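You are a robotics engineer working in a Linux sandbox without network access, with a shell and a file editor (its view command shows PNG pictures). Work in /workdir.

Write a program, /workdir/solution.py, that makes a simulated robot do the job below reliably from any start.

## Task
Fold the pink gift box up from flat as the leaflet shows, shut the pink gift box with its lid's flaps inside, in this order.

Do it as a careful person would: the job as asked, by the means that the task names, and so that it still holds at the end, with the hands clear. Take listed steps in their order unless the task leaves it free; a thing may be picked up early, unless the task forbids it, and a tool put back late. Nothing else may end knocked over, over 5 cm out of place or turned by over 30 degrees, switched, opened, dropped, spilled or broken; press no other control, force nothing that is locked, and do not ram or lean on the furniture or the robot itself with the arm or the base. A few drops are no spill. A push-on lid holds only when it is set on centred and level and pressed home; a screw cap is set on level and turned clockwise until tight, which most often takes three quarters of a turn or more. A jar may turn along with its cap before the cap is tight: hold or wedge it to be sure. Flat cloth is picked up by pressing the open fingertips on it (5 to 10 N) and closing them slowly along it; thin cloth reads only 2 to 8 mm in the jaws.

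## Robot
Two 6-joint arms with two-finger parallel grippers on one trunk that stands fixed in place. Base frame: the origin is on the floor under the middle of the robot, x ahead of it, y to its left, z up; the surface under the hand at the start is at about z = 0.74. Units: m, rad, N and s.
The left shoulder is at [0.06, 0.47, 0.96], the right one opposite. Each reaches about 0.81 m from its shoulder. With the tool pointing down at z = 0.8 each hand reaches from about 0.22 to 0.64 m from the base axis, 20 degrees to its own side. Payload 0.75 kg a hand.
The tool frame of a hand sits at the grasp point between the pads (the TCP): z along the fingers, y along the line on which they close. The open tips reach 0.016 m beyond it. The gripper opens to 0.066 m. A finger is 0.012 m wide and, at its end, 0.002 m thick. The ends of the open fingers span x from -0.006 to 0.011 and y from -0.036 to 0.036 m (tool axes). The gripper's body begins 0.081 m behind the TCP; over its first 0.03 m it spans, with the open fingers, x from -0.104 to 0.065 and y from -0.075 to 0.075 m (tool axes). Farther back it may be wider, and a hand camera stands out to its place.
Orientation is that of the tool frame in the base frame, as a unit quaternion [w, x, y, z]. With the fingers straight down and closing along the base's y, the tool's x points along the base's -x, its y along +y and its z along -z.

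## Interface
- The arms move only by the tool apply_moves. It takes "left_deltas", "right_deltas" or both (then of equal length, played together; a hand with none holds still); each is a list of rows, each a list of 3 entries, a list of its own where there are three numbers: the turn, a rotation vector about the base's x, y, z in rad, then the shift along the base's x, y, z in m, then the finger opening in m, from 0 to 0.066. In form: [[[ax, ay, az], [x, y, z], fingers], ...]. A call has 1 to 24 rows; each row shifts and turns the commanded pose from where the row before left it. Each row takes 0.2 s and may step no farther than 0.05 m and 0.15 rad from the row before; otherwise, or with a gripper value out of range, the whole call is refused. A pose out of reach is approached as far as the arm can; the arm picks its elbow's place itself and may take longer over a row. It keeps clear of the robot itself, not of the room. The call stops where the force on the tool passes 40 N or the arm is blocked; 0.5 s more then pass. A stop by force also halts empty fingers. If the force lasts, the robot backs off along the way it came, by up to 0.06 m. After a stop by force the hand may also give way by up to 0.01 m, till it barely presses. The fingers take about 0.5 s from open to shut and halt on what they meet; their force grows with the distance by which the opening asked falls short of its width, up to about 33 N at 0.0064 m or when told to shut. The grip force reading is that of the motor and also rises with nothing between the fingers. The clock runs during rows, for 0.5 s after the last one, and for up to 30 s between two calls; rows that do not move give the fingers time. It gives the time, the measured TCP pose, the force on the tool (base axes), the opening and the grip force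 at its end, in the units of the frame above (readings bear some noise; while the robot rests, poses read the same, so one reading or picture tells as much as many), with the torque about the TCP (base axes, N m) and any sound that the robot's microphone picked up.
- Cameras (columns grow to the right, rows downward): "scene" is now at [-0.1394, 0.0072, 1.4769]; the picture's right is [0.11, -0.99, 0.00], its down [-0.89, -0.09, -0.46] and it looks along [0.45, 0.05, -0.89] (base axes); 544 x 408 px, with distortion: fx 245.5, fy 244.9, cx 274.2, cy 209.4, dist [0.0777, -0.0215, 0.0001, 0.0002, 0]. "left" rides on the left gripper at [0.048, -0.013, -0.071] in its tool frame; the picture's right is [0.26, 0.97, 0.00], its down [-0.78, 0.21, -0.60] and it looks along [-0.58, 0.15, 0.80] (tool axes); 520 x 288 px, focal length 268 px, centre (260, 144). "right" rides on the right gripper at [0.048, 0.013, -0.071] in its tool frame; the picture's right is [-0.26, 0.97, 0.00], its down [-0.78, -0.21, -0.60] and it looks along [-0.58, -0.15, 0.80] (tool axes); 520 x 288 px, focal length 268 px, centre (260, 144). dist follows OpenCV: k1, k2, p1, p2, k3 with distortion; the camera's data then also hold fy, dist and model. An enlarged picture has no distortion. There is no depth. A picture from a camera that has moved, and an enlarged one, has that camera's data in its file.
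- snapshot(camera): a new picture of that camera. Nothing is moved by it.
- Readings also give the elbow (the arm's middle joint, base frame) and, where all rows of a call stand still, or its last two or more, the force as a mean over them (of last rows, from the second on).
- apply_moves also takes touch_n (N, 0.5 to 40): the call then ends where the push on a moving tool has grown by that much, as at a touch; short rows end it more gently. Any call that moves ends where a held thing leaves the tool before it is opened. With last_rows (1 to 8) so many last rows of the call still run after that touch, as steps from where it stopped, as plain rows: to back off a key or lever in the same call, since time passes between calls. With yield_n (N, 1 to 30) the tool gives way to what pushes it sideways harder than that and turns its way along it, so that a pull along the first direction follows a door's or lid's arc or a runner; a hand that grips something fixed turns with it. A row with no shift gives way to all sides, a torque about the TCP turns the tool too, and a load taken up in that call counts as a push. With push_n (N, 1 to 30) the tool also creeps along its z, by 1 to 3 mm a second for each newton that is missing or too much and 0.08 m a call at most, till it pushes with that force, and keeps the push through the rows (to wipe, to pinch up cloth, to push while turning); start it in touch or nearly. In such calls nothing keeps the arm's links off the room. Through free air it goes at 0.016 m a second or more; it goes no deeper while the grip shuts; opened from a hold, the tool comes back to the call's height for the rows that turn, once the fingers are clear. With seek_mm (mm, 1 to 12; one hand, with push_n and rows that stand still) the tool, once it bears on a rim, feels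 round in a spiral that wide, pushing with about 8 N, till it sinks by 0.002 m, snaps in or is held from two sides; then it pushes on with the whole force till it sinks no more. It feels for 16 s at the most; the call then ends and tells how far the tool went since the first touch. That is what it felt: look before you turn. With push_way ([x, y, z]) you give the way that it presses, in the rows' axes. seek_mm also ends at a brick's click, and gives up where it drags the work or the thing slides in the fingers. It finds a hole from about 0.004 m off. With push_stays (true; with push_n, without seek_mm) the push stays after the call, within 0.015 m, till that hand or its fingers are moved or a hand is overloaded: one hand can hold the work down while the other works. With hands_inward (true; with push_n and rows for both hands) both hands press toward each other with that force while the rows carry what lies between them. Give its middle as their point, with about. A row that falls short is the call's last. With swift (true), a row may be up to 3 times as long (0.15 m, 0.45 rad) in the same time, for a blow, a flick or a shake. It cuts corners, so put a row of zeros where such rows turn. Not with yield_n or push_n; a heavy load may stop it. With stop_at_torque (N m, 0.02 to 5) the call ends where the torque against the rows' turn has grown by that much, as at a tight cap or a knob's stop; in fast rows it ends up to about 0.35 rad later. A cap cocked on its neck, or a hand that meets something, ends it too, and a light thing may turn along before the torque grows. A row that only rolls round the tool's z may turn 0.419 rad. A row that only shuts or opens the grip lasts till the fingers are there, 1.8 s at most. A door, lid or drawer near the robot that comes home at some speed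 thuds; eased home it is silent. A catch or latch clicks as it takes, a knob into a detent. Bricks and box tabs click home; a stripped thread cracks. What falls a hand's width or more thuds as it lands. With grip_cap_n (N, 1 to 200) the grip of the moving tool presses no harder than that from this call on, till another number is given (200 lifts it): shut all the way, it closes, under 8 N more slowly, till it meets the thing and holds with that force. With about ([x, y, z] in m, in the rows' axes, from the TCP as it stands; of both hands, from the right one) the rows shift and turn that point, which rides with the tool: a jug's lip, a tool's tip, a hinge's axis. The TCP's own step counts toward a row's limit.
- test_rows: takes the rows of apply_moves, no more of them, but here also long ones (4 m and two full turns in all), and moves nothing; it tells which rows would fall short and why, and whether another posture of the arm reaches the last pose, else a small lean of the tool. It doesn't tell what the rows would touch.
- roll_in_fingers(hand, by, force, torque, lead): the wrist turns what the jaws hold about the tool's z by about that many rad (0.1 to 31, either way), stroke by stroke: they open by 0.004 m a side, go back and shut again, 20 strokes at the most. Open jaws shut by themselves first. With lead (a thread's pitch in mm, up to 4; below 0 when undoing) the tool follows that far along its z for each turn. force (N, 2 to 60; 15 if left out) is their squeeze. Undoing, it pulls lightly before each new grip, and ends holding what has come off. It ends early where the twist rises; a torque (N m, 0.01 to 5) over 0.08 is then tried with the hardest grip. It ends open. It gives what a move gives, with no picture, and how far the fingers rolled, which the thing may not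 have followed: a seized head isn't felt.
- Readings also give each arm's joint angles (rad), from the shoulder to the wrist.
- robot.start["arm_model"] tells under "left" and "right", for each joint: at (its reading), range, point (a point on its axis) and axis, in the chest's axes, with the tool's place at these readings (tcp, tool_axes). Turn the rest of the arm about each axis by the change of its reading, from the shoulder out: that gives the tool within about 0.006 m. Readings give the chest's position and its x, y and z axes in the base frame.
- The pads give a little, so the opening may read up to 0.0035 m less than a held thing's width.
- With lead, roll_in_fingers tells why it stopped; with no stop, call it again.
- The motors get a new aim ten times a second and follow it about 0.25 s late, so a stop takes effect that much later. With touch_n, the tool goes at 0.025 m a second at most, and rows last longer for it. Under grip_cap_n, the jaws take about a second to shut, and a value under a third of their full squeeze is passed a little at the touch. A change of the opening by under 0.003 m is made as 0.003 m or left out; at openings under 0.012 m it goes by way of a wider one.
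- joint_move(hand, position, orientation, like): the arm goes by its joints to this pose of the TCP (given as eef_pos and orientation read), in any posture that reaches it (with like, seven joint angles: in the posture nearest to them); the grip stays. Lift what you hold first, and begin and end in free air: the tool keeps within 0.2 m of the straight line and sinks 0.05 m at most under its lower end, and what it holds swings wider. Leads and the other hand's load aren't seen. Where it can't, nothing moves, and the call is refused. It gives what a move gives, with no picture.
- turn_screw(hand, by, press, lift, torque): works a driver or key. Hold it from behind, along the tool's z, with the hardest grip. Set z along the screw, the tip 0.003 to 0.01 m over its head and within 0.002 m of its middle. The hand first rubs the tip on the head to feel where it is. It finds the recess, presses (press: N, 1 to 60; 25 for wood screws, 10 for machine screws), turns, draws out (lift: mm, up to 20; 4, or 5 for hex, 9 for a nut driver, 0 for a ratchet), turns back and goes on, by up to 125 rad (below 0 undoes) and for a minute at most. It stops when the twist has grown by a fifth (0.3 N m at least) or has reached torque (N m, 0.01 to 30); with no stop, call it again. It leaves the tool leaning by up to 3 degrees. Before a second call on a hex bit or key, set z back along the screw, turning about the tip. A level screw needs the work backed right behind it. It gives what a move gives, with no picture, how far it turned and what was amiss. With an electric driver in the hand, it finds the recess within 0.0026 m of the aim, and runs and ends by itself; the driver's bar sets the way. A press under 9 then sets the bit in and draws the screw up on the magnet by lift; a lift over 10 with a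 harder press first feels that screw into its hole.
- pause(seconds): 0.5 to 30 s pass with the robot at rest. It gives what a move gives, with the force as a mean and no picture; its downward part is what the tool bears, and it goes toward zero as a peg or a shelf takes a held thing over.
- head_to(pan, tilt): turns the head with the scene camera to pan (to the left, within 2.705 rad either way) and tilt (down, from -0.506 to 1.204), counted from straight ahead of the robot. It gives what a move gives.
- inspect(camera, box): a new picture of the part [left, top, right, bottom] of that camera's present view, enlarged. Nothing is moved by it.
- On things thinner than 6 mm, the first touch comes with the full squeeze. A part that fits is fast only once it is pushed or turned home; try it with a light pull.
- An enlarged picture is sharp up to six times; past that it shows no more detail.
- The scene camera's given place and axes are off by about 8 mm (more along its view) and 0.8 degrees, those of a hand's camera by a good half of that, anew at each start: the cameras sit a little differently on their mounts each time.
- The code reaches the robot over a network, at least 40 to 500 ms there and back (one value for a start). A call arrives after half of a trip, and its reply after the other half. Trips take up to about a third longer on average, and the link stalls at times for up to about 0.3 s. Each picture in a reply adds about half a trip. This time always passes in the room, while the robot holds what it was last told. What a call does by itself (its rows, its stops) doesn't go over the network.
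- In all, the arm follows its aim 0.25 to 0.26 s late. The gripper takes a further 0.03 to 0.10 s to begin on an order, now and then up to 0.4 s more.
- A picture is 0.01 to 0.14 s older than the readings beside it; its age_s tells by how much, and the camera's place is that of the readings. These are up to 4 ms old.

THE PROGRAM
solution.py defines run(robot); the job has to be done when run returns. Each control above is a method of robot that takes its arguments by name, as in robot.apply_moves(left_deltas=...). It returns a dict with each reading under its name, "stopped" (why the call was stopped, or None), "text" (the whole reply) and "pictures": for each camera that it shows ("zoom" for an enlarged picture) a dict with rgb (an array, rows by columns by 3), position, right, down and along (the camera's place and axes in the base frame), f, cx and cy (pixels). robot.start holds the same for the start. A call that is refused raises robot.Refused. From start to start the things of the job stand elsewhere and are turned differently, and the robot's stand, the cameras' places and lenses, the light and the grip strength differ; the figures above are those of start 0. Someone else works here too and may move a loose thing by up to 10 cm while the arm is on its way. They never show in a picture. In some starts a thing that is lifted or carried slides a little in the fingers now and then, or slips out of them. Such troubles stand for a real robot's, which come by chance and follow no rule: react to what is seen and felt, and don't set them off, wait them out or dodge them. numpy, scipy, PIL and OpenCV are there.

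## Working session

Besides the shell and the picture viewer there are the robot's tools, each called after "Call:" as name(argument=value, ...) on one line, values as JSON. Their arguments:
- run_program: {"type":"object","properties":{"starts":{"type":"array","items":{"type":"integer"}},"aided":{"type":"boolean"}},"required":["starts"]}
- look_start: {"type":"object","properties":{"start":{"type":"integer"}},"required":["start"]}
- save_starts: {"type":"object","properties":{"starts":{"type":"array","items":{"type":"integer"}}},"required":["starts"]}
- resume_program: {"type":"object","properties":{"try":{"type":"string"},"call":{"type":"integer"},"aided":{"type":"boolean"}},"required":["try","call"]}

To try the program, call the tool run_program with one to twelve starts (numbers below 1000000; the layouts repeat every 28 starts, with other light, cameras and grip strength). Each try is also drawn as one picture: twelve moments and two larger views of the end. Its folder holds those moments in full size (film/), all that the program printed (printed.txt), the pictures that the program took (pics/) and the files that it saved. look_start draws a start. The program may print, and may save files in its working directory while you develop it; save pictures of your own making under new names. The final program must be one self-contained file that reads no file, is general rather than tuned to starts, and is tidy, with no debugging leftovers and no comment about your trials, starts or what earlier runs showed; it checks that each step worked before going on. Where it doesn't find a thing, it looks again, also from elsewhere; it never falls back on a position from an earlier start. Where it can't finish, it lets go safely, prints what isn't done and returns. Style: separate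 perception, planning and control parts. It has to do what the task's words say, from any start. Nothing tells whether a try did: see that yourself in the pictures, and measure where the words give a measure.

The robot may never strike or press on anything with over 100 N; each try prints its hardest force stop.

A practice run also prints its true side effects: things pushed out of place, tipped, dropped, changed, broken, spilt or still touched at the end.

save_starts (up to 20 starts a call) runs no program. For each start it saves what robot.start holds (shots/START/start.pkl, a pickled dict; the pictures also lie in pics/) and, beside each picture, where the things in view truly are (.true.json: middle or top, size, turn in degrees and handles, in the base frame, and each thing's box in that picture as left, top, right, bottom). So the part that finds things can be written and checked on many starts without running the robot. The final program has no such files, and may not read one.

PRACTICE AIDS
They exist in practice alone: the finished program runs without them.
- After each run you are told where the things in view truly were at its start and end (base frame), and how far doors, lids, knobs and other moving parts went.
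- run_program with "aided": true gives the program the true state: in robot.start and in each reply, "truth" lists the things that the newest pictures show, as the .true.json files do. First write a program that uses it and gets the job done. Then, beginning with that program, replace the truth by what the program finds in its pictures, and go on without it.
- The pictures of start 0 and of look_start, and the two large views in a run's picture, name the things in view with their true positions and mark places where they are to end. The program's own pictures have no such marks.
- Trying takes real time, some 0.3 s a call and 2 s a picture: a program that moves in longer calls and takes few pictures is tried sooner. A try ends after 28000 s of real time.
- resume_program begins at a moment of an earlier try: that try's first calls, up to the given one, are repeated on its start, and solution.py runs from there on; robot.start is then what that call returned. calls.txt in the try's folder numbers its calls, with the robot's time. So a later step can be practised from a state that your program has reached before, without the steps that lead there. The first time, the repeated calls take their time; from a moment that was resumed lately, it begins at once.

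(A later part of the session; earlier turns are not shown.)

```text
truly, parts that move: pink gift box left front ear turns from 90 (shut) to 0 (open) degrees: -0 at the start, -0.1 to 150.5 on the way, 89.5 at the end; pink gift box inner wall turns from 90 (shut) to 0 (open) degrees: 0 at the start, 0 to 110.3 on the way, 88 at the end; pink gift box wall top turns from 90 (shut) to 0 (open) degrees: -0 at the start, -0.4 to 97.5 on the way, 91.1 at the end; pink gift box front wall turns from 90 (shut) to 0 (open) degrees: -0 at the start, -1.2 to 91.3 on the way, 89.3 at the end; pink gift box left side turns from 90 (shut) to 0 (open) degrees: 0 at the start, 0 to 133.6 on the way, 89.4 at the end; pink gift box right front ear turns from 90 (shut) to 0 (open) degrees: -0 at the start, -1 to 150.4 on the way, 89.5 at the end; pink gift box left lid wing turns from 90 (shut) to 0 (open) degrees: 0 at the start, -0.6 to 172 on the way, 98.7 at the end; pink gift box left back ear turns from 90 (shut) to 0 (open) degrees: 0 at the start, 0 to 150.8 on the way, 89.3 at the end

start 41: the program ran to its end; ended at 1292 s after 624 calls; force stops 1, the hardest at 40 N; side effects: none; picture: runs/087_start41/film.png
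truly, at the start (base frame, m): pink gift box middle [0.454, -0.03, 0.741], turned 18.0 degrees; pink gift box left front ear middle [0.377, -0.16, 0.741], turned to -0.0 degrees (shut 90.0, open 0.0); pink gift box left side middle [0.346, -0.065, 0.741], turned to 0.0 degrees (shut 90.0, open 0.0); pink gift box front wall middle [0.484, -0.123, 0.741], turned to -0.0 degrees (shut 90.0, open 0.0); pink gift box wall top middle [0.491, -0.147, 0.741], turned to 0.0 degrees (shut 90.0, open 0.0); pink gift box inner wall middle [0.499, -0.17, 0.741], turned to 0.0 degrees (shut 90.0, open 0.0); pink gift box left back ear middle [0.316, 0.028, 0.741], turned to 0.0 degrees (shut 90.0, open 0.0); pink gift box left lid wing middle [0.296, 0.123, 0.741], turned to 0.0 degrees (shut 90.0, open 0.0); pink gift box right front ear middle [0.592, -0.09, 0.741], turned to 0.0 degrees (shut 90.0, open 0.0); pink gift box back wall middle [0.423, 0.064, 0.741], turned to -0.0 degrees (shut 90.0, open 0.0); pink gift box lid middle [0.395, 0.152, 0.741], turned to 0.0 degrees (shut 90.0, open 0.0); pink gift box right side middle [0.561, 0.005, 0.741], turned to 0.0 degrees (shut 90.0, open 0.0); pink gift box lid flap middle [0.368, 0.237, 0.741], turned to 0.0 degrees (shut 90.0, open 0.0); pink gift box right lid wing middle [0.492, 0.187, 0.741], turned to 0.0 degrees (shut 90.0, open 0.0); pink gift box right back ear middle [0.531, 0.098, 0.741], turned to 0.0 degrees (shut 90.0, open 0.0); leaflet middle [0.745, 0.05, 0.873], turned -91.0 degrees
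truly, at the end (base frame, m): pink gift box middle [0.417, 0.008, 0.741], turned 0.0 degrees; pink gift box wall top middle [0.416, -0.066, 0.784], turned to 93.5 degrees (shut 90.0, open 0.0); pink gift box front wall middle [0.416, -0.069, 0.763], turned to 89.3 degrees (shut 90.0, open 0.0); pink gift box inner wall middle [0.417, -0.062, 0.763], turned to 85.6 degrees (shut 90.0, open 0.0); pink gift box lid flap middle [0.417, -0.057, 0.762], turned to 84.6 degrees (shut 90.0, open 0.0); pink gift box left back ear middle [0.35, 0.082, 0.763], turned to 89.3 degrees (shut 90.0, open 0.0); pink gift box back wall middle [0.418, 0.086, 0.763], turned to 87.3 degrees (shut 90.0, open 0.0); pink gift box lid middle [0.417, 0.015, 0.782], turned to 95.0 degrees (shut 90.0, open 0.0); pink gift box left side middle [0.325, 0.009, 0.763], turned to 89.5 degrees (shut 90.0, open 0.0); pink gift box left lid wing middle [0.333, 0.014, 0.765], turned to 98.7 degrees (shut 90.0, open 0.0); pink gift box right lid wing middle [0.502, 0.012, 0.765], turned to 99.2 degrees (shut 90.0, open 0.0); pink gift box right side middle [0.509, 0.007, 0.763], turned to 89.5 degrees (shut 90.0, open 0.0); blue vent cap middle [0.495, 0.56, 0.748], turned -90.0 degrees; refill bottle middle [0.585, 0.56, 0.767], turned -90.0 degrees; leaflet middle [0.745, 0.05, 0.873], turned -91.0 degrees
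truly, parts that move: pink gift box left front ear turns from 90 (shut) to 0 (open) degrees: -0 at the start, -0.2 to 152.7 on the way, 89.5 at the end; pink gift box left side turns from 90 (shut) to 0 (open) degrees: 0 at the start, 0 to 134.2 on the way, 89.5 at the end; pink gift box front wall turns from 90 (shut) to 0 (open) degrees: -0 at the start, -1.9 to 91.5 on the way, 89.3 at the end; pink gift box wall top turns from 90 (shut) to 0 (open) degrees: 0 at the start, -0.2 to 98.7 on the way, 93.5 at the end; pink gift box inner wall turns from 90 (shut) to 0 (open) degrees: 0 at the start, 0 to 112.5 on the way, 85.6 at the end; pink gift box left back ear turns from 90 (shut) to 0 (open) degrees: 0 at the start, 0 to 150.3 on the way, 89.3 at the end; pink gift box left lid wing turns from 90 (shut) to 0 (open) degrees: 0 at the start, -1.5 to 172 on the way, 98.7 at the end; pink gift box right front ear turns from 90 (shut) to 0 (open) degrees: 0 at the start, -1.1 to 149.6 on the way, 89.5 at the end
While rolling the front wall in: a move was stopped in row 4 (left hand): the force on the tool passed its limit at 40 N.

start 40: the program ran to its end; ended at 1193 s after 609 calls; force stops 0; side effects: none; picture: runs/087_start40/film.png
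truly, at the start (base frame, m): pink gift box middle [0.474, -0.043, 0.741], turned 18.0 degrees; pink gift box left front ear middle [0.399, -0.174, 0.741], turned to -0.0 degrees (shut 90.0, open 0.0); pink gift box left side middle [0.367, -0.079, 0.741], turned to 0.0 degrees (shut 90.0, open 0.0); pink gift box left lid wing middle [0.315, 0.108, 0.741], turned to 0.0 degrees (shut 90.0, open 0.0); pink gift box front wall middle [0.505, -0.137, 0.741], turned to -0.0 degrees (shut 90.0, open 0.0); pink gift box wall top middle [0.513, -0.16, 0.741], turned to 0.0 degrees (shut 90.0, open 0.0); pink gift box left back ear middle [0.336, 0.014, 0.741], turned to 0.0 degrees (shut 90.0, open 0.0); pink gift box inner wall middle [0.521, -0.183, 0.741], turned to 0.0 degrees (shut 90.0, open 0.0); pink gift box lid middle [0.414, 0.138, 0.741], turned to 0.0 degrees (shut 90.0, open 0.0); pink gift box back wall middle [0.443, 0.05, 0.741], turned to -0.0 degrees (shut 90.0, open 0.0); pink gift box lid flap middle [0.386, 0.222, 0.741], turned to 0.0 degrees (shut 90.0, open 0.0); pink gift box right lid wing middle [0.511, 0.173, 0.741], turned to 0.0 degrees (shut 90.0, open 0.0); pink gift box right back ear middle [0.551, 0.085, 0.741], turned to 0.0 degrees (shut 90.0, open 0.0); pink gift box right front ear middle [0.613, -0.103, 0.741], turned to 0.0 degrees (shut 90.0, open 0.0); pink gift box right side middle [0.582, -0.008, 0.741], turned to 0.0 degrees (shut 90.0, open 0.0); leaflet middle [0.744, 0.044, 0.873], turned -88.0 degrees
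truly, at the end (base frame, m): pink gift box middle [0.414, 0.012, 0.741], turned 1.0 degrees; pink gift box wall top middle [0.415, -0.062, 0.784], turned to 92.1 degrees (shut 90.0, open 0.0); pink gift box front wall middle [0.415, -0.065, 0.763], turned to 89.3 degrees (shut 90.0, open 0.0); pink gift box inner wall middle [0.415, -0.058, 0.763], turned to 87.0 degrees (shut 90.0, open 0.0); pink gift box lid flap middle [0.415, -0.053, 0.766], turned to 86.1 degrees (shut 90.0, open 0.0); pink gift box back wall middle [0.412, 0.089, 0.763], turned to 87.1 degrees (shut 90.0, open 0.0); pink gift box left back ear middle [0.345, 0.084, 0.763], turned to 89.3 degrees (shut 90.0, open 0.0); pink gift box lid middle [0.414, 0.019, 0.784], turned to 93.3 degrees (shut 90.0, open 0.0); pink gift box left lid wing middle [0.329, 0.015, 0.768], turned to 98.5 degrees (shut 90.0, open 0.0); pink gift box left side middle [0.322, 0.01, 0.763], turned to 89.3 degrees (shut 90.0, open 0.0); pink gift box right lid wing middle [0.498, 0.018, 0.768], turned to 98.6 degrees (shut 90.0, open 0.0); pink gift box right side middle [0.505, 0.013, 0.763], turned to 89.3 degrees (shut 90.0, open 0.0); blue vent cap middle [0.495, 0.56, 0.748], turned -90.0 degrees; refill bottle middle [0.585, 0.56, 0.767], turned -90.0 degrees; leaflet middle [0.744, 0.044, 0.873], turned -88.0 degrees
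truly, parts that move: pink gift box left front ear turns from 90 (shut) to 0 (open) degrees: -0 at the start, -0.3 to 152.4 on the way, 89.5 at the end; pink gift box left side turns from 90 (shut) to 0 (open) degrees: 0 at the start, 0 to 133.6 on the way, 89.3 at the end; pink gift box left lid wing turns from 90 (shut) to 0 (open) degrees: 0 at the start, -1.4 to 172 on the way, 98.5 at the end; pink gift box front wall turns from 90 (shut) to 0 (open) degrees: -0 at the start, -1.2 to 91.2 on the way, 89.3 at the end; pink gift box wall top turns from 90 (shut) to 0 (open) degrees: 0 at the start, -0.2 to 98.7 on the way, 92.1 at the end; pink gift box left back ear turns from 90 (shut) to 0 (open) degrees: 0 at the start, 0 to 151.2 on the way, 89.3 at the end; pink gift box inner wall turns from 90 (shut) to 0 (open) degrees: 0 at the start, 0 to 111.3 on the way, 87 at the end; pink gift box lid turns from 90 (shut) to 0 (open) degrees: 0 at the start, -1.8 to 93.3 on the way, 93.3 at the end

start 32: the program ran to its end; ended at 1180 s after 573 calls; force stops 1, the hardest at 40 N; side effects: none; picture: runs/087_start32/film.png
truly, at the start (base frame, m): pink gift box middle [0.491, -0.042, 0.741], turned 4.0 degrees; pink gift box left front ear middle [0.385, -0.15, 0.741], turned to -0.0 degrees (shut 90.0, open 0.0); pink gift box left lid wing middle [0.374, 0.145, 0.741], turned to 0.0 degrees (shut 90.0, open 0.0); pink gift box left back ear middle [0.371, 0.048, 0.741], turned to 0.0 degrees (shut 90.0, open 0.0); pink gift box inner wall middle [0.501, -0.189, 0.741], turned to 0.0 degrees (shut 90.0, open 0.0); pink gift box wall top middle [0.5, -0.165, 0.741], turned to -0.0 degrees (shut 90.0, open 0.0); pink gift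 box front wall middle [0.498, -0.14, 0.741], turned to -0.0 degrees (shut 90.0, open 0.0); pink gift box left side middle [0.378, -0.05, 0.741], turned to 0.0 degrees (shut 90.0, open 0.0); pink gift box lid middle [0.477, 0.149, 0.741], turned to 0.0 degrees (shut 90.0, open 0.0); pink gift box back wall middle [0.484, 0.056, 0.741], turned to -0.0 degrees (shut 90.0, open 0.0); pink gift box lid flap middle [0.471, 0.237, 0.741], turned to 0.0 degrees (shut 90.0, open 0.0); pink gift box right front ear middle [0.611, -0.134, 0.741], turned to -0.0 degrees (shut 90.0, open 0.0); pink gift box right lid wing middle [0.58, 0.159, 0.741], turned to 0.0 degrees (shut 90.0, open 0.0); pink gift box right back ear middle [0.597, 0.064, 0.741], turned to 0.0 degrees (shut 90.0, open 0.0); pink gift box right side middle [0.604, -0.034, 0.741], turned to 0.0 degrees (shut 90.0, open 0.0)
truly, at the end (base frame, m): pink gift box middle [0.417, 0.01, 0.741], turned 1.0 degrees; pink gift box wall top middle [0.417, -0.063, 0.784], turned to 92.3 degrees (shut 90.0, open 0.0); pink gift box front wall middle [0.417, -0.067, 0.763], turned to 89.3 degrees (shut 90.0, open 0.0); pink gift box inner wall middle [0.417, -0.059, 0.763], turned to 86.8 degrees (shut 90.0, open 0.0); pink gift box lid flap middle [0.417, -0.055, 0.763], turned to 85.3 degrees (shut 90.0, open 0.0); pink gift box back wall middle [0.416, 0.088, 0.763], turned to 87.2 degrees (shut 90.0, open 0.0); pink gift box left back ear middle [0.348, 0.083, 0.763], turned to 89.3 degrees (shut 90.0, open 0.0); pink gift box lid middle [0.416, 0.017, 0.783], turned to 94.3 degrees (shut 90.0, open 0.0); pink gift box left side middle [0.325, 0.009, 0.763], turned to 89.4 degrees (shut 90.0, open 0.0); pink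 gift box left lid wing middle [0.332, 0.014, 0.766], turned to 98.4 degrees (shut 90.0, open 0.0); pink gift box right lid wing middle [0.501, 0.016, 0.766], turned to 98.7 degrees (shut 90.0, open 0.0); pink gift box right side middle [0.508, 0.011, 0.763], turned to 89.4 degrees (shut 90.0, open 0.0); blue vent cap middle [0.495, 0.56, 0.748], turned -90.0 degrees; refill bottle middle [0.585, 0.56, 0.767], turned -90.0 degrees; leaflet middle [0.747, 0.009, 0.873], turned -90.0 degrees
truly, parts that move: pink gift box left front ear turns from 90 (shut) to 0 (open) degrees: -0 at the start, -0.1 to 153.2 on the way, 89.5 at the end; pink gift box left lid wing turns from 90 (shut) to 0 (open) degrees: 0 at the start, -1.5 to 172 on the way, 98.4 at the end; pink gift box left back ear turns from 90 (shut) to 0 (open) degrees: 0 at the start, -0.1 to 149.2 on the way, 89.3 at the end; pink gift box inner wall turns from 90 (shut) to 0 (open) degrees: 0 at the start, 0 to 111.5 on the way, 86.8 at the end; pink gift box wall top turns from 90 (shut) to 0 (open) degrees: -0 at the start, -0.3 to 98.1 on the way, 92.3 at the end; pink gift box front wall turns from 90 (shut) to 0 (open) degrees: -0 at the start, -1.5 to 91.6 on the way, 89.3 at the end; pink gift box left side turns from 90 (shut) to 0 (open) degrees: 0 at the start, 0 to 134.2 on the way, 89.4 at the end; pink gift box lid turns from 90 (shut) to 0 (open) degrees: 0 at the start, -1.7 to 94.3 on the way, 94.3 at the end
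While rolling the front wall in: a move was stopped in row 4 (left hand): the force on the tool passed its limit at 40 N.

start 33: the program ran to its end; ended at 1279 s after 627 calls; force stops 1, the hardest at 40 N; side effects: none; picture: runs/087_start33/film.png
truly, at the start (base frame, m): pink gift box middle [0.48, -0.045, 0.741], turned -2.0 degrees; pink gift box inner wall middle [0.474, -0.193, 0.741], turned to 0.0 degrees (shut 90.0, open 0.0); pink gift box left front ear middle [0.363, -0.141, 0.741], turned to -0.0 degrees (shut 90.0, open 0.0); pink gift box wall top middle [0.475, -0.168, 0.741], turned to -0.0 degrees (shut 90.0, open 0.0); pink gift box front wall middle [0.476, -0.143, 0.741], turned to -0.0 degrees (shut 90.0, open 0.0); pink gift box left back ear middle [0.371, 0.057, 0.741], turned to 0.0 degrees (shut 90.0, open 0.0); pink gift box left side middle [0.367, -0.041, 0.741], turned to 0.0 degrees (shut 90.0, open 0.0); pink gift box left lid wing middle [0.384, 0.153, 0.741], turned to 0.0 degrees (shut 90.0, open 0.0); pink gift box right front ear middle [0.589, -0.15, 0.741], turned to -0.0 degrees (shut 90.0, open 0.0); pink gift box back wall middle [0.484, 0.053, 0.741], turned to -0.0 degrees (shut 90.0, open 0.0); pink gift box lid middle [0.488, 0.146, 0.741], turned to 0.0 degrees (shut 90.0, open 0.0); pink gift box right side middle [0.593, -0.05, 0.741], turned to 0.0 degrees (shut 90.0, open 0.0); pink gift box lid flap middle [0.491, 0.235, 0.741], turned to 0.0 degrees (shut 90.0, open 0.0); pink gift box right lid wing middle [0.591, 0.145, 0.741], turned to 0.0 degrees (shut 90.0, open 0.0); pink gift box right back ear middle [0.597, 0.048, 0.741], turned to 0.0 degrees (shut 90.0, open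 0.0); leaflet middle [0.74, -0.005, 0.873], turned -90.0 degrees
truly, at the end (base frame, m): pink gift box middle [0.417, 0.014, 0.741], turned 3.0 degrees; pink gift box wall top middle [0.421, -0.06, 0.784], turned to 92.6 degrees (shut 90.0, open 0.0); pink gift box front wall middle [0.421, -0.063, 0.763], turned to 89.3 degrees (shut 90.0, open 0.0); pink gift box inner wall middle [0.421, -0.056, 0.763], turned to 86.5 degrees (shut 90.0, open 0.0); pink gift box lid flap middle [0.42, -0.052, 0.764], turned to 85.5 degrees (shut 90.0, open 0.0); pink gift box back wall middle [0.414, 0.091, 0.763], turned to 87.2 degrees (shut 90.0, open 0.0); pink gift box left back ear middle [0.347, 0.084, 0.763], turned to 89.3 degrees (shut 90.0, open 0.0); pink gift box lid middle [0.417, 0.021, 0.783], turned to 94.0 degrees (shut 90.0, open 0.0); pink gift box left side middle [0.326, 0.009, 0.763], turned to 89.4 degrees (shut 90.0, open 0.0); pink gift box left lid wing middle [0.333, 0.014, 0.767], turned to 98.8 degrees (shut 90.0, open 0.0); pink gift box right lid wing middle [0.501, 0.022, 0.767], turned to 99.6 degrees (shut 90.0, open 0.0); pink gift box right side middle [0.509, 0.018, 0.763], turned to 89.4 degrees (shut 90.0, open 0.0); blue vent cap middle [0.495, 0.56, 0.748], turned -90.0 degrees; refill bottle middle [0.585, 0.56, 0.767], turned -90.0 degrees; leaflet middle [0.74, -0.005, 0.873], turned -90.0 degrees
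truly, parts that move: pink gift box inner wall turns from 90 (shut) to 0 (open) degrees: 0 at the start, 0 to 110.3 on the way, 86.5 at the end; pink gift box left front ear turns from 90 (shut) to 0 (open) degrees: -0 at the start, -0 to 151.9 on the way, 89.5 at the end; pink gift box wall top turns from 90 (shut) to 0 (open) degrees: -0 at the start, -0.2 to 98.6 on the way, 92.6 at the end; pink gift box front wall turns from 90 (shut) to 0 (open) degrees: -0 at the start, -1.2 to 91.5 on the way, 89.3 at the end; pink gift box left back ear turns from 90 (shut) to 0 (open) degrees: 0 at the start, 0 to 150.8 on the way, 89.3 at the end; pink gift box left side turns from 90 (shut) to 0 (open) degrees: 0 at the start, 0 to 133.5 on the way, 89.4 at the end; pink gift box left lid wing turns from 90 (shut) to 0 (open) degrees: 0 at the start, -1.5 to 172 on the way, 98.8 at the end; pink gift box right front ear turns from 90 (shut) to 0 (open) degrees: -0 at the start, -0.8 to 149.7 on the way, 89.5 at the end
While rolling the front wall in: a move was stopped in row 4 (left hand): the force on the tool passed its limit at 40 N.

start 35: the program ran to its end; ended at 1388 s after 611 calls; force stops 0; side effects: none; picture: runs/087_start35/film.png
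truly, at the start (base frame, m): pink gift box middle [0.457, -0.088, 0.741], turned 1.0 degrees; pink gift box inner wall middle [0.461, -0.235, 0.741], turned to 0.0 degrees (shut 90.0, open 0.0); pink gift box wall top middle [0.46, -0.211, 0.741], turned to -0.0 degrees (shut 90.0, open 0.0); pink gift box left lid wing middle [0.349, 0.104, 0.741], turned to 0.0 degrees (shut 90.0, open 0.0); pink gift box left front ear middle [0.346, -0.191, 0.741], turned to -0.0 degrees (shut 90.0, open 0.0); pink gift box left back ear middle [0.342, 0.007, 0.741], turned to 0.0 degrees (shut 90.0, open 0.0); pink gift box front wall middle [0.459, -0.186, 0.741], turned to -0.0 degrees (shut 90.0, open 0.0); pink gift box left side middle [0.344, -0.09, 0.741], turned to 0.0 degrees (shut 90.0, open 0.0); pink gift box lid middle [0.452, 0.104, 0.741], turned to -0.0 degrees (shut 90.0, open 0.0); pink gift box back wall middle [0.454, 0.011, 0.741], turned to -0.0 degrees (shut 90.0, open 0.0); pink gift box right front ear middle [0.572, -0.185, 0.741], turned to -0.0 degrees (shut 90.0, open 0.0); pink gift box lid flap middle [0.45, 0.192, 0.741], turned to 0.0 degrees (shut 90.0, open 0.0); pink gift box right side middle [0.57, -0.085, 0.741], turned to 0.0 degrees (shut 90.0, open 0.0); pink gift box right lid wing middle [0.555, 0.109, 0.741], turned to 0.0 degrees (shut 90.0, open 0.0); pink gift box right back ear middle [0.567, 0.013, 0.741], turned to 0.0 degrees (shut 90.0, open 0.0)
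truly, at the end (base frame, m): pink gift box middle [0.415, 0.011, 0.741], turned -2.0 degrees; pink gift box wall top middle [0.412, -0.063, 0.784], turned to 92.7 degrees (shut 90.0, open 0.0); pink gift box front wall middle [0.412, -0.066, 0.763], turned to 89.3 degrees (shut 90.0, open 0.0); pink gift box inner wall middle [0.412, -0.059, 0.763], turned to 86.3 degrees (shut 90.0, open 0.0); pink gift box lid flap middle [0.412, -0.055, 0.766], turned to 86.1 degrees (shut 90.0, open 0.0); pink gift box left back ear middle [0.35, 0.086, 0.763], turned to 89.3 degrees (shut 90.0, open 0.0); pink gift box back wall middle [0.417, 0.088, 0.763], turned to 87.2 degrees (shut 90.0, open 0.0); pink gift box lid middle [0.415, 0.018, 0.784], turned to 93.4 degrees (shut 90.0, open 0.0); pink gift box left lid wing middle [0.331, 0.018, 0.768], turned to 99.3 degrees (shut 90.0, open 0.0); pink gift box left side middle [0.323, 0.014, 0.763], turned to 89.4 degrees (shut 90.0, open 0.0); pink gift box right lid wing middle [0.499, 0.012, 0.768], turned to 99.3 degrees (shut 90.0, open 0.0); pink gift box right side middle [0.506, 0.007, 0.763], turned to 89.4 degrees (shut 90.0, open 0.0); blue vent cap middle [0.495, 0.51, 0.748], turned -90.0 degrees; refill bottle middle [0.585, 0.51, 0.767], turned -90.0 degrees; leaflet middle [0.738, -0.05, 0.873], turned -88.0 degrees; parts block middle [0.53, 0.61, 0.763], turned -90.0 degrees
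truly, parts that move: pink gift box inner wall turns from 90 (shut) to 0 (open) degrees: 0 at the start, 0 to 110.9 on the way, 86.3 at the end; pink gift box wall top turns from 90 (shut) to 0 (open) degrees: -0 at the start, -0.2 to 98.7 on the way, 92.7 at the end; pink gift box left lid wing turns from 90 (shut) to 0 (open) degrees: 0 at the start, -1.5 to 172 on the way, 99.3 at the end; pink gift box left front ear turns from 90 (shut) to 0 (open) degrees: -0 at the start, -0.5 to 151.9 on the way, 89.5 at the end; pink gift box left back ear turns from 90 (shut) to 0 (open) degrees: 0 at the start, -0.5 to 151.1 on the way, 89.3 at the end; pink gift box front wall turns from 90 (shut) to 0 (open) degrees: -0 at the start, -1.3 to 91.5 on the way, 89.3 at the end; pink gift box left side turns from 90 (shut) to 0 (open) degrees: 0 at the start, 0 to 134.6 on the way, 89.4 at the end; pink gift box lid turns from 90 (shut) to 0 (open) degrees: -0 at the start, -1.6 to 93.4 on the way, 93.4 at the end

start 36: the program ran to its end; ended at 1275 s after 636 calls; force stops 0; side effects: none; picture: runs/087_start36/film.png
truly, at the start (base frame, m): pink gift box middle [0.472, -0.006, 0.741], turned -13.0 degrees; pink gift box inner wall middle [0.438, -0.149, 0.741], turned to 0.0 degrees (shut 90.0, open 0.0); pink gift box wall top middle [0.444, -0.125, 0.741], turned to -0.0 degrees (shut 90.0, open 0.0); pink gift box front wall middle [0.449, -0.101, 0.741], turned to -0.0 degrees (shut 90.0, open 0.0); pink gift box left front ear middle [0.339, -0.077, 0.741], turned to 0.0 degrees (shut 90.0, open 0.0); pink gift box right front ear middle [0.559, -0.129, 0.741], turned to -0.0 degrees (shut 90.0, open 0.0); pink gift box left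 side middle [0.362, 0.021, 0.741], turned to 0.0 degrees (shut 90.0, open 0.0); pink gift box left back ear middle [0.385, 0.115, 0.741], turned to 0.0 degrees (shut 90.0, open 0.0); pink gift box left lid wing middle [0.417, 0.207, 0.741], turned to 0.0 degrees (shut 90.0, open 0.0); pink gift box right side middle [0.582, -0.032, 0.741], turned to 0.0 degrees (shut 90.0, open 0.0); pink gift box back wall middle [0.495, 0.09, 0.741], turned to -0.0 degrees (shut 90.0, open 0.0); pink gift box lid middle [0.517, 0.18, 0.741], turned to 0.0 degrees (shut 90.0, open 0.0); pink gift box lid flap middle [0.537, 0.267, 0.741], turned to 0.0 degrees (shut 90.0, open 0.0); pink gift box right back ear middle [0.605, 0.063, 0.741], turned to 0.0 degrees (shut 90.0, open 0.0); pink gift box right lid wing middle [0.618, 0.159, 0.741], turned to 0.0 degrees (shut 90.0, open 0.0); leaflet middle [0.741, 0.02, 0.873], turned -90.0 degrees
truly, at the end (base frame, m): pink gift box middle [0.417, 0.003, 0.741], turned -1.0 degrees; pink gift box wall top middle [0.415, -0.071, 0.784], turned to 93.0 degrees (shut 90.0, open 0.0); pink gift box front wall middle [0.415, -0.074, 0.763], turned to 89.3 degrees (shut 90.0, open 0.0); pink gift box inner wall middle [0.415, -0.067, 0.763], turned to 86.0 degrees (shut 90.0, open 0.0); pink gift box lid flap middle [0.415, -0.063, 0.762], turned to 84.7 degrees (shut 90.0, open 0.0); pink gift box left back ear middle [0.351, 0.078, 0.763], turned to 89.3 degrees (shut 90.0, open 0.0); pink gift box back wall middle [0.419, 0.08, 0.763], turned to 87.3 degrees (shut 90.0, open 0.0); pink gift box lid middle [0.417, 0.01, 0.782], turned to 94.9 degrees (shut 90.0, open 0.0); pink gift box left side middle [0.325, 0.005, 0.763], turned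 to 89.5 degrees (shut 90.0, open 0.0); pink gift box left lid wing middle [0.332, 0.01, 0.766], turned to 98.6 degrees (shut 90.0, open 0.0); pink gift box right lid wing middle [0.501, 0.005, 0.766], turned to 98.6 degrees (shut 90.0, open 0.0); pink gift box right side middle [0.508, 0.0, 0.763], turned to 89.5 degrees (shut 90.0, open 0.0); blue vent cap middle [0.495, 0.56, 0.748], turned -90.0 degrees; refill bottle middle [0.585, 0.56, 0.767], turned -90.0 degrees; leaflet middle [0.741, 0.02, 0.873], turned -90.0 degrees
truly, parts that move: pink gift box inner wall turns from 90 (shut) to 0 (open) degrees: 0 at the start, 0 to 110.9 on the way, 86 at the end; pink gift box wall top turns from 90 (shut) to 0 (open) degrees: -0 at the start, -0.2 to 98.1 on the way, 93 at the end; pink gift box front wall turns from 90 (shut) to 0 (open) degrees: -0 at the start, -1.1 to 91.4 on the way, 89.3 at the end; pink gift box left front ear turns from 90 (shut) to 0 (open) degrees: 0 at the start, -0.1 to 153.9 on the way, 89.5 at the end; pink gift box right front ear turns from 90 (shut) to 0 (open) degrees: -0 at the start, -1.7 to 149.6 on the way, 89.5 at the end; pink gift box left side turns from 90 (shut) to 0 (open) degrees: 0 at the start, 0 to 133.5 on the way, 89.5 at the end; pink gift box left back ear turns from 90 (shut) to 0 (open) degrees: 0 at the start, 0 to 149.9 on the way, 89.3 at the end; pink gift box left lid wing turns from 90 (shut) to 0 (open) degrees: 0 at the start, -1.4 to 172 on the way, 98.6 at the end

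start 42: the program ran to its end; ended at 1012 s after 596 calls; force stops 1, the hardest at 40 N; side effects: none; picture: runs/087_start42/film.png
truly, at the start (base frame, m): pink gift box middle [0.463, -0.054, 0.741], turned 3.0 degrees; pink gift box inner wall middle [0.471, -0.201, 0.741], turned to 0.0 degrees (shut 90.0, open 0.0); pink gift box wall top middle [0.469, -0.177, 0.741], turned to -0.0 degrees (shut 90.0, open 0.0); pink gift box left front ear middle [0.355, -0.16, 0.741], turned to -0.0 degrees (shut 90.0, open 0.0); pink gift box front wall middle [0.468, -0.152, 0.741], turned to -0.0 degrees (shut 90.0, open 0.0); pink gift box left back ear middle [0.344, 0.037, 0.741], turned to 0.0 degrees (shut 90.0, open 0.0); pink gift box left lid wing middle [0.349, 0.134, 0.741], turned to 0.0 degrees (shut 90.0, open 0.0); pink gift box right front ear middle [0.581, -0.148, 0.741], turned to -0.0 degrees (shut 90.0, open 0.0); pink gift box left side middle [0.35, -0.06, 0.741], turned to 0.0 degrees (shut 90.0, open 0.0); pink gift box back wall middle [0.457, 0.044, 0.741], turned to -0.0 degrees (shut 90.0, open 0.0); pink gift box lid middle [0.452, 0.137, 0.741], turned to 0.0 degrees (shut 90.0, open 0.0); pink gift box right side middle [0.576, -0.048, 0.741], turned to 0.0 degrees (shut 90.0, open 0.0); pink gift box lid flap middle [0.447, 0.225, 0.741], turned to 0.0 degrees (shut 90.0, open 0.0); pink gift box right lid wing middle [0.555, 0.146, 0.741], turned to 0.0 degrees (shut 90.0, open 0.0); pink gift box right back ear middle [0.57, 0.05, 0.741], turned to 0.0 degrees (shut 90.0, open 0.0)
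truly, at the end (base frame, m): pink gift box middle [0.419, 0.006, 0.741], turned -1.0 degrees; pink gift box wall top middle [0.418, -0.068, 0.784], turned to 93.6 degrees (shut 90.0, open 0.0); pink gift box front wall middle [0.418, -0.071, 0.763], turned to 89.3 degrees (shut 90.0, open 0.0); pink gift box inner wall middle [0.418, -0.064, 0.763], turned to 85.5 degrees (shut 90.0, open 0.0); pink gift box lid flap middle [0.418, -0.059, 0.765], turned to 85.7 degrees (shut 90.0, open 0.0); pink gift box back wall middle [0.42, 0.084, 0.763], turned to 87.2 degrees (shut 90.0, open 0.0); pink gift box left back ear middle [0.353, 0.08, 0.763], turned to 89.3 degrees (shut 90.0, open 0.0); pink gift box lid middle [0.419, 0.013, 0.783], turned to 93.8 degrees (shut 90.0, open 0.0); pink gift box left lid wing middle [0.335, 0.012, 0.767], turned to 98.0 degrees (shut 90.0, open 0.0); pink gift box left side middle [0.328, 0.007, 0.763], turned to 89.5 degrees (shut 90.0, open 0.0); pink gift box right lid wing middle [0.504, 0.009, 0.767], turned to 97.8 degrees (shut 90.0, open 0.0); pink gift box right side middle [0.511, 0.005, 0.763], turned to 89.5 degrees (shut 90.0, open 0.0); blue vent cap middle [0.495, 0.56, 0.748], turned -90.0 degrees; refill bottle middle [0.585, 0.56, 0.767], turned -90.0 degrees; leaflet middle [0.741, 0.016, 0.873], turned -88.0 degrees
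truly, parts that move: pink gift box inner wall turns from 90 (shut) to 0 (open) degrees: 0 at the start, 0 to 110.5 on the way, 85.5 at the end; pink gift box wall top turns from 90 (shut) to 0 (open) degrees: -0 at the start, -0.2 to 98.9 on the way, 93.6 at the end; pink gift box left front ear turns from 90 (shut) to 0 (open) degrees: -0 at the start, -0.1 to 153.5 on the way, 89.5 at the end; pink gift box front wall turns from 90 (shut) to 0 (open) degrees: -0 at the start, -1.7 to 91.5 on the way, 89.3 at the end; pink gift box left back ear turns from 90 (shut) to 0 (open) degrees: 0 at the start, 0 to 151.6 on the way, 89.3 at the end; pink gift box left lid wing turns from 90 (shut) to 0 (open) degrees: 0 at the start, -1.5 to 172 on the way, 98 at the end; pink gift box right front ear turns from 90 (shut) to 0 (open) degrees: -0 at the start, -1 to 148.7 on the way, 89.5 at the end; pink gift box left side turns from 90 (shut) to 0 (open) degrees: 0 at the start, 0 to 134 on the way, 89.5 at the end
While rolling the front wall in: a move was stopped in row 4 (left hand): the force on the tool passed its limit at 40 N.

start 44: the program ran to its end; ended at 1193 s after 607 calls; force stops 1, the hardest at 40 N; side effects: none; picture: runs/087_start44/film.png
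truly, at the start (base frame, m): pink gift box middle [0.443, -0.013, 0.741], turned -8.0 degrees; pink gift box left back ear middle [0.345, 0.099, 0.741], turned to 0.0 degrees (shut 90.0, open 0.0); pink gift box left lid wing middle [0.367, 0.193, 0.741], turned to 0.0 degrees (shut 90.0, open 0.0); pink gift box left side middle [0.331, 0.002, 0.741], turned to 0.0 degrees (shut 90.0, open 0.0); pink gift box back wall middle [0.457, 0.084, 0.741], turned to -0.0 degrees (shut 90.0, open 0.0); pink gift box lid middle [0.469, 0.176, 0.741], turned to 0.0 degrees (shut 90.0, open 0.0); pink gift box left front ear middle [0.318, -0.097, 0.741], turned to 0.0 degrees (shut 90.0, open 0.0); pink gift box inner wall middle [0.423, -0.159, 0.741], turned to -0.0 degrees (shut 90.0, open 0.0); pink gift box wall top middle [0.427, -0.135, 0.741], turned to -0.0 degrees (shut 90.0, open 0.0); pink gift box front wall middle [0.43, -0.11, 0.741], turned to -0.0 degrees (shut 90.0, open 0.0); pink gift box lid flap middle [0.481, 0.264, 0.741], turned to 0.0 degrees (shut 90.0, open 0.0); pink gift box right back ear middle [0.568, 0.068, 0.741], turned to 0.0 degrees (shut 90.0, open 0.0); pink gift box right lid wing middle [0.572, 0.165, 0.741], turned to 0.0 degrees (shut 90.0, open 0.0); pink gift box right side middle [0.555, -0.028, 0.741], turned to 0.0 degrees (shut 90.0, open 0.0); pink gift box right front ear middle [0.542, -0.128, 0.741], turned to -0.0 degrees (shut 90.0, open 0.0); leaflet middle [0.732, -0.028, 0.873], turned -92.0 degrees
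truly, at the end (base frame, m): pink gift box middle [0.42, 0.004, 0.741], turned -3.0 degrees; pink gift box wall top middle [0.416, -0.069, 0.784], turned to 91.5 degrees (shut 90.0, open 0.0); pink gift box front wall middle [0.416, -0.073, 0.763], turned to 89.3 degrees (shut 90.0, open 0.0); pink gift box inner wall middle [0.416, -0.066, 0.763], turned to 87.6 degrees (shut 90.0, open 0.0); pink gift box lid flap middle [0.416, -0.061, 0.764], turned to 85.3 degrees (shut 90.0, open 0.0); pink gift box left back ear middle [0.356, 0.081, 0.763], turned to 89.4 degrees (shut 90.0, open 0.0); pink gift box back wall middle [0.424, 0.082, 0.763], turned to 87.2 degrees (shut 90.0, open 0.0); pink gift box lid middle [0.42, 0.011, 0.783], turned to 94.2 degrees (shut 90.0, open 0.0); pink gift box left side middle [0.328, 0.009, 0.763], turned to 89.4 degrees (shut 90.0, open 0.0); pink gift box left lid wing middle [0.335, 0.013, 0.766], turned to 98.1 degrees (shut 90.0, open 0.0); pink gift box right lid wing middle [0.504, 0.004, 0.766], turned to 98.6 degrees (shut 90.0, open 0.0); pink gift box right side middle [0.511, -0.001, 0.763], turned to 89.4 degrees (shut 90.0, open 0.0); blue vent cap middle [0.495, 0.56, 0.748], turned -90.0 degrees; leaflet middle [0.732, -0.028, 0.873], turned -92.0 degrees; refill bottle middle [0.585, 0.56, 0.767], turned -90.0 degrees
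truly, parts that move: pink gift box left back ear turns from 90 (shut) to 0 (open) degrees: 0 at the start, 0 to 152.1 on the way, 89.4 at the end; pink gift box left lid wing turns from 90 (shut) to 0 (open) degrees: 0 at the start, -1.4 to 172 on the way, 98.1 at the end; pink gift box left side turns from 90 (shut) to 0 (open) degrees: 0 at the start, 0 to 133.8 on the way, 89.4 at the end; pink gift box back wall turns from 90 (shut) to 0 (open) degrees: -0 at the start, -1.8 to 90.6 on the way, 87.2 at the end; pink gift box lid turns from 90 (shut) to 0 (open) degrees: 0 at the start, -1.6 to 94.2 on the way, 94.2 at the end; pink gift box left front ear turns from 90 (shut) to 0 (open) degrees: 0 at the start, -0.2 to 149.4 on the way, 89.5 at the end; pink gift box inner wall turns from 90 (shut) to 0 (open) degrees: -0 at the start, -0 to 111.2 on the way, 87.6 at the end; pink gift box wall top turns from 90 (shut) to 0 (open) degrees: -0 at the start, -0.2 to 98.7 on the way, 91.5 at the end
While rolling the front wall in: a move was stopped in row 4 (left hand): the force on the tool passed its limit at 40 N.

start 29: the program ran to its end; ended at 1064 s after 612 calls; force stops 0; side effects: none; picture: runs/087_start29/film.png
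truly, at the start (base frame, m): pink gift box middle [0.488, -0.023, 0.741], turned 11.0 degrees; pink gift box left lid wing middle [0.35, 0.148, 0.741], turned to 0.0 degrees (shut 90.0, open 0.0); pink gift box left back ear middle [0.359, 0.052, 0.741], turned to 0.0 degrees (shut 90.0, open 0.0); pink gift box lid middle [0.452, 0.165, 0.741], turned to 0.0 degrees (shut 90.0, open 0.0); pink gift box back wall middle [0.47, 0.074, 0.741], turned to -0.0 degrees (shut 90.0, open 0.0); pink gift box left side middle [0.377, -0.044, 0.741], turned to 0.0 degrees (shut 90.0, open 0.0); pink gift box lid flap middle [0.435, 0.252, 0.741], turned to 0.0 degrees (shut 90.0, open 0.0); pink gift box left front ear middle [0.396, -0.143, 0.741], turned to -0.0 degrees (shut 90.0, open 0.0); pink gift box right lid wing middle [0.553, 0.188, 0.741], turned to 0.0 degrees (shut 90.0, open 0.0); pink gift box right back ear middle [0.58, 0.095, 0.741], turned to 0.0 degrees (shut 90.0, open 0.0); pink gift box front wall middle [0.507, -0.119, 0.741], turned to -0.0 degrees (shut 90.0, open 0.0); pink gift box wall top middle [0.512, -0.143, 0.741], turned to -0.0 degrees (shut 90.0, open 0.0); pink gift box right side middle [0.599, -0.001, 0.741], turned to 0.0 degrees (shut 90.0, open 0.0); pink gift box inner wall middle [0.516, -0.167, 0.741], turned to 0.0 degrees (shut 90.0, open 0.0)
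truly, at the end (base frame, m): pink gift box middle [0.42, 0.01, 0.741], turned -1.0 degrees; pink gift box wall top middle [0.418, -0.064, 0.784], turned to 91.3 degrees (shut 90.0, open 0.0); pink gift box front wall middle [0.418, -0.067, 0.763], turned to 89.3 degrees (shut 90.0, open 0.0); pink gift box inner wall middle [0.418, -0.06, 0.763], turned to 87.8 degrees (shut 90.0, open 0.0); pink gift box lid flap middle [0.419, -0.056, 0.764], turned to 85.5 degrees (shut 90.0, open 0.0); pink gift box back wall middle [0.421, 0.087, 0.763], turned to 87.2 degrees (shut 90.0, open 0.0); pink gift box left back ear middle [0.353, 0.084, 0.763], turned to 89.3 degrees (shut 90.0, open 0.0); pink gift box lid middle [0.42, 0.017, 0.783], turned to 94.0 degrees (shut 90.0, open 0.0); pink gift box left side middle [0.328, 0.011, 0.763], turned to 89.3 degrees (shut 90.0, open 0.0); pink gift box left lid wing middle [0.335, 0.016, 0.767], turned to 97.4 degrees (shut 90.0, open 0.0); pink gift box right lid wing middle [0.504, 0.013, 0.767], turned to 98.1 degrees (shut 90.0, open 0.0); pink gift box right side middle [0.511, 0.008, 0.763], turned to 89.3 degrees (shut 90.0, open 0.0); blue vent cap middle [0.495, 0.56, 0.748], turned -90.0 degrees; refill bottle middle [0.585, 0.56, 0.767], turned -90.0 degrees; leaflet middle [0.741, 0.013, 0.873], turned -90.0 degrees
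truly, parts that move: pink gift box left lid wing turns from 90 (shut) to 0 (open) degrees: 0 at the start, -1.5 to 172 on the way, 97.4 at the end; pink gift box left back ear turns from 90 (shut) to 0 (open) degrees: 0 at the start, 0 to 152.8 on the way, 89.3 at the end; pink gift box lid turns from 90 (shut) to 0 (open) degrees: 0 at the start, -1.8 to 94 on the way, 94 at the end; pink gift box back wall turns from 90 (shut) to 0 (open) degrees: -0 at the start, -2 to 90.6 on the way, 87.2 at the end; pink gift box left side turns from 90 (shut) to 0 (open) degrees: 0 at the start, 0 to 133.9 on the way, 89.3 at the end; pink gift box lid flap turns from 90 (shut) to 0 (open) degrees: 0 at the start, 0 to 118.1 on the way, 85.5 at the end; pink gift box left front ear turns from 90 (shut) to 0 (open) degrees: -0 at the start, -0.2 to 150.8 on the way, 89.5 at the end; pink gift box right lid wing turns from 90 (shut) to 0 (open) degrees: 0 at the start, -0.1 to 172 on the way, 98.1 at the end
```

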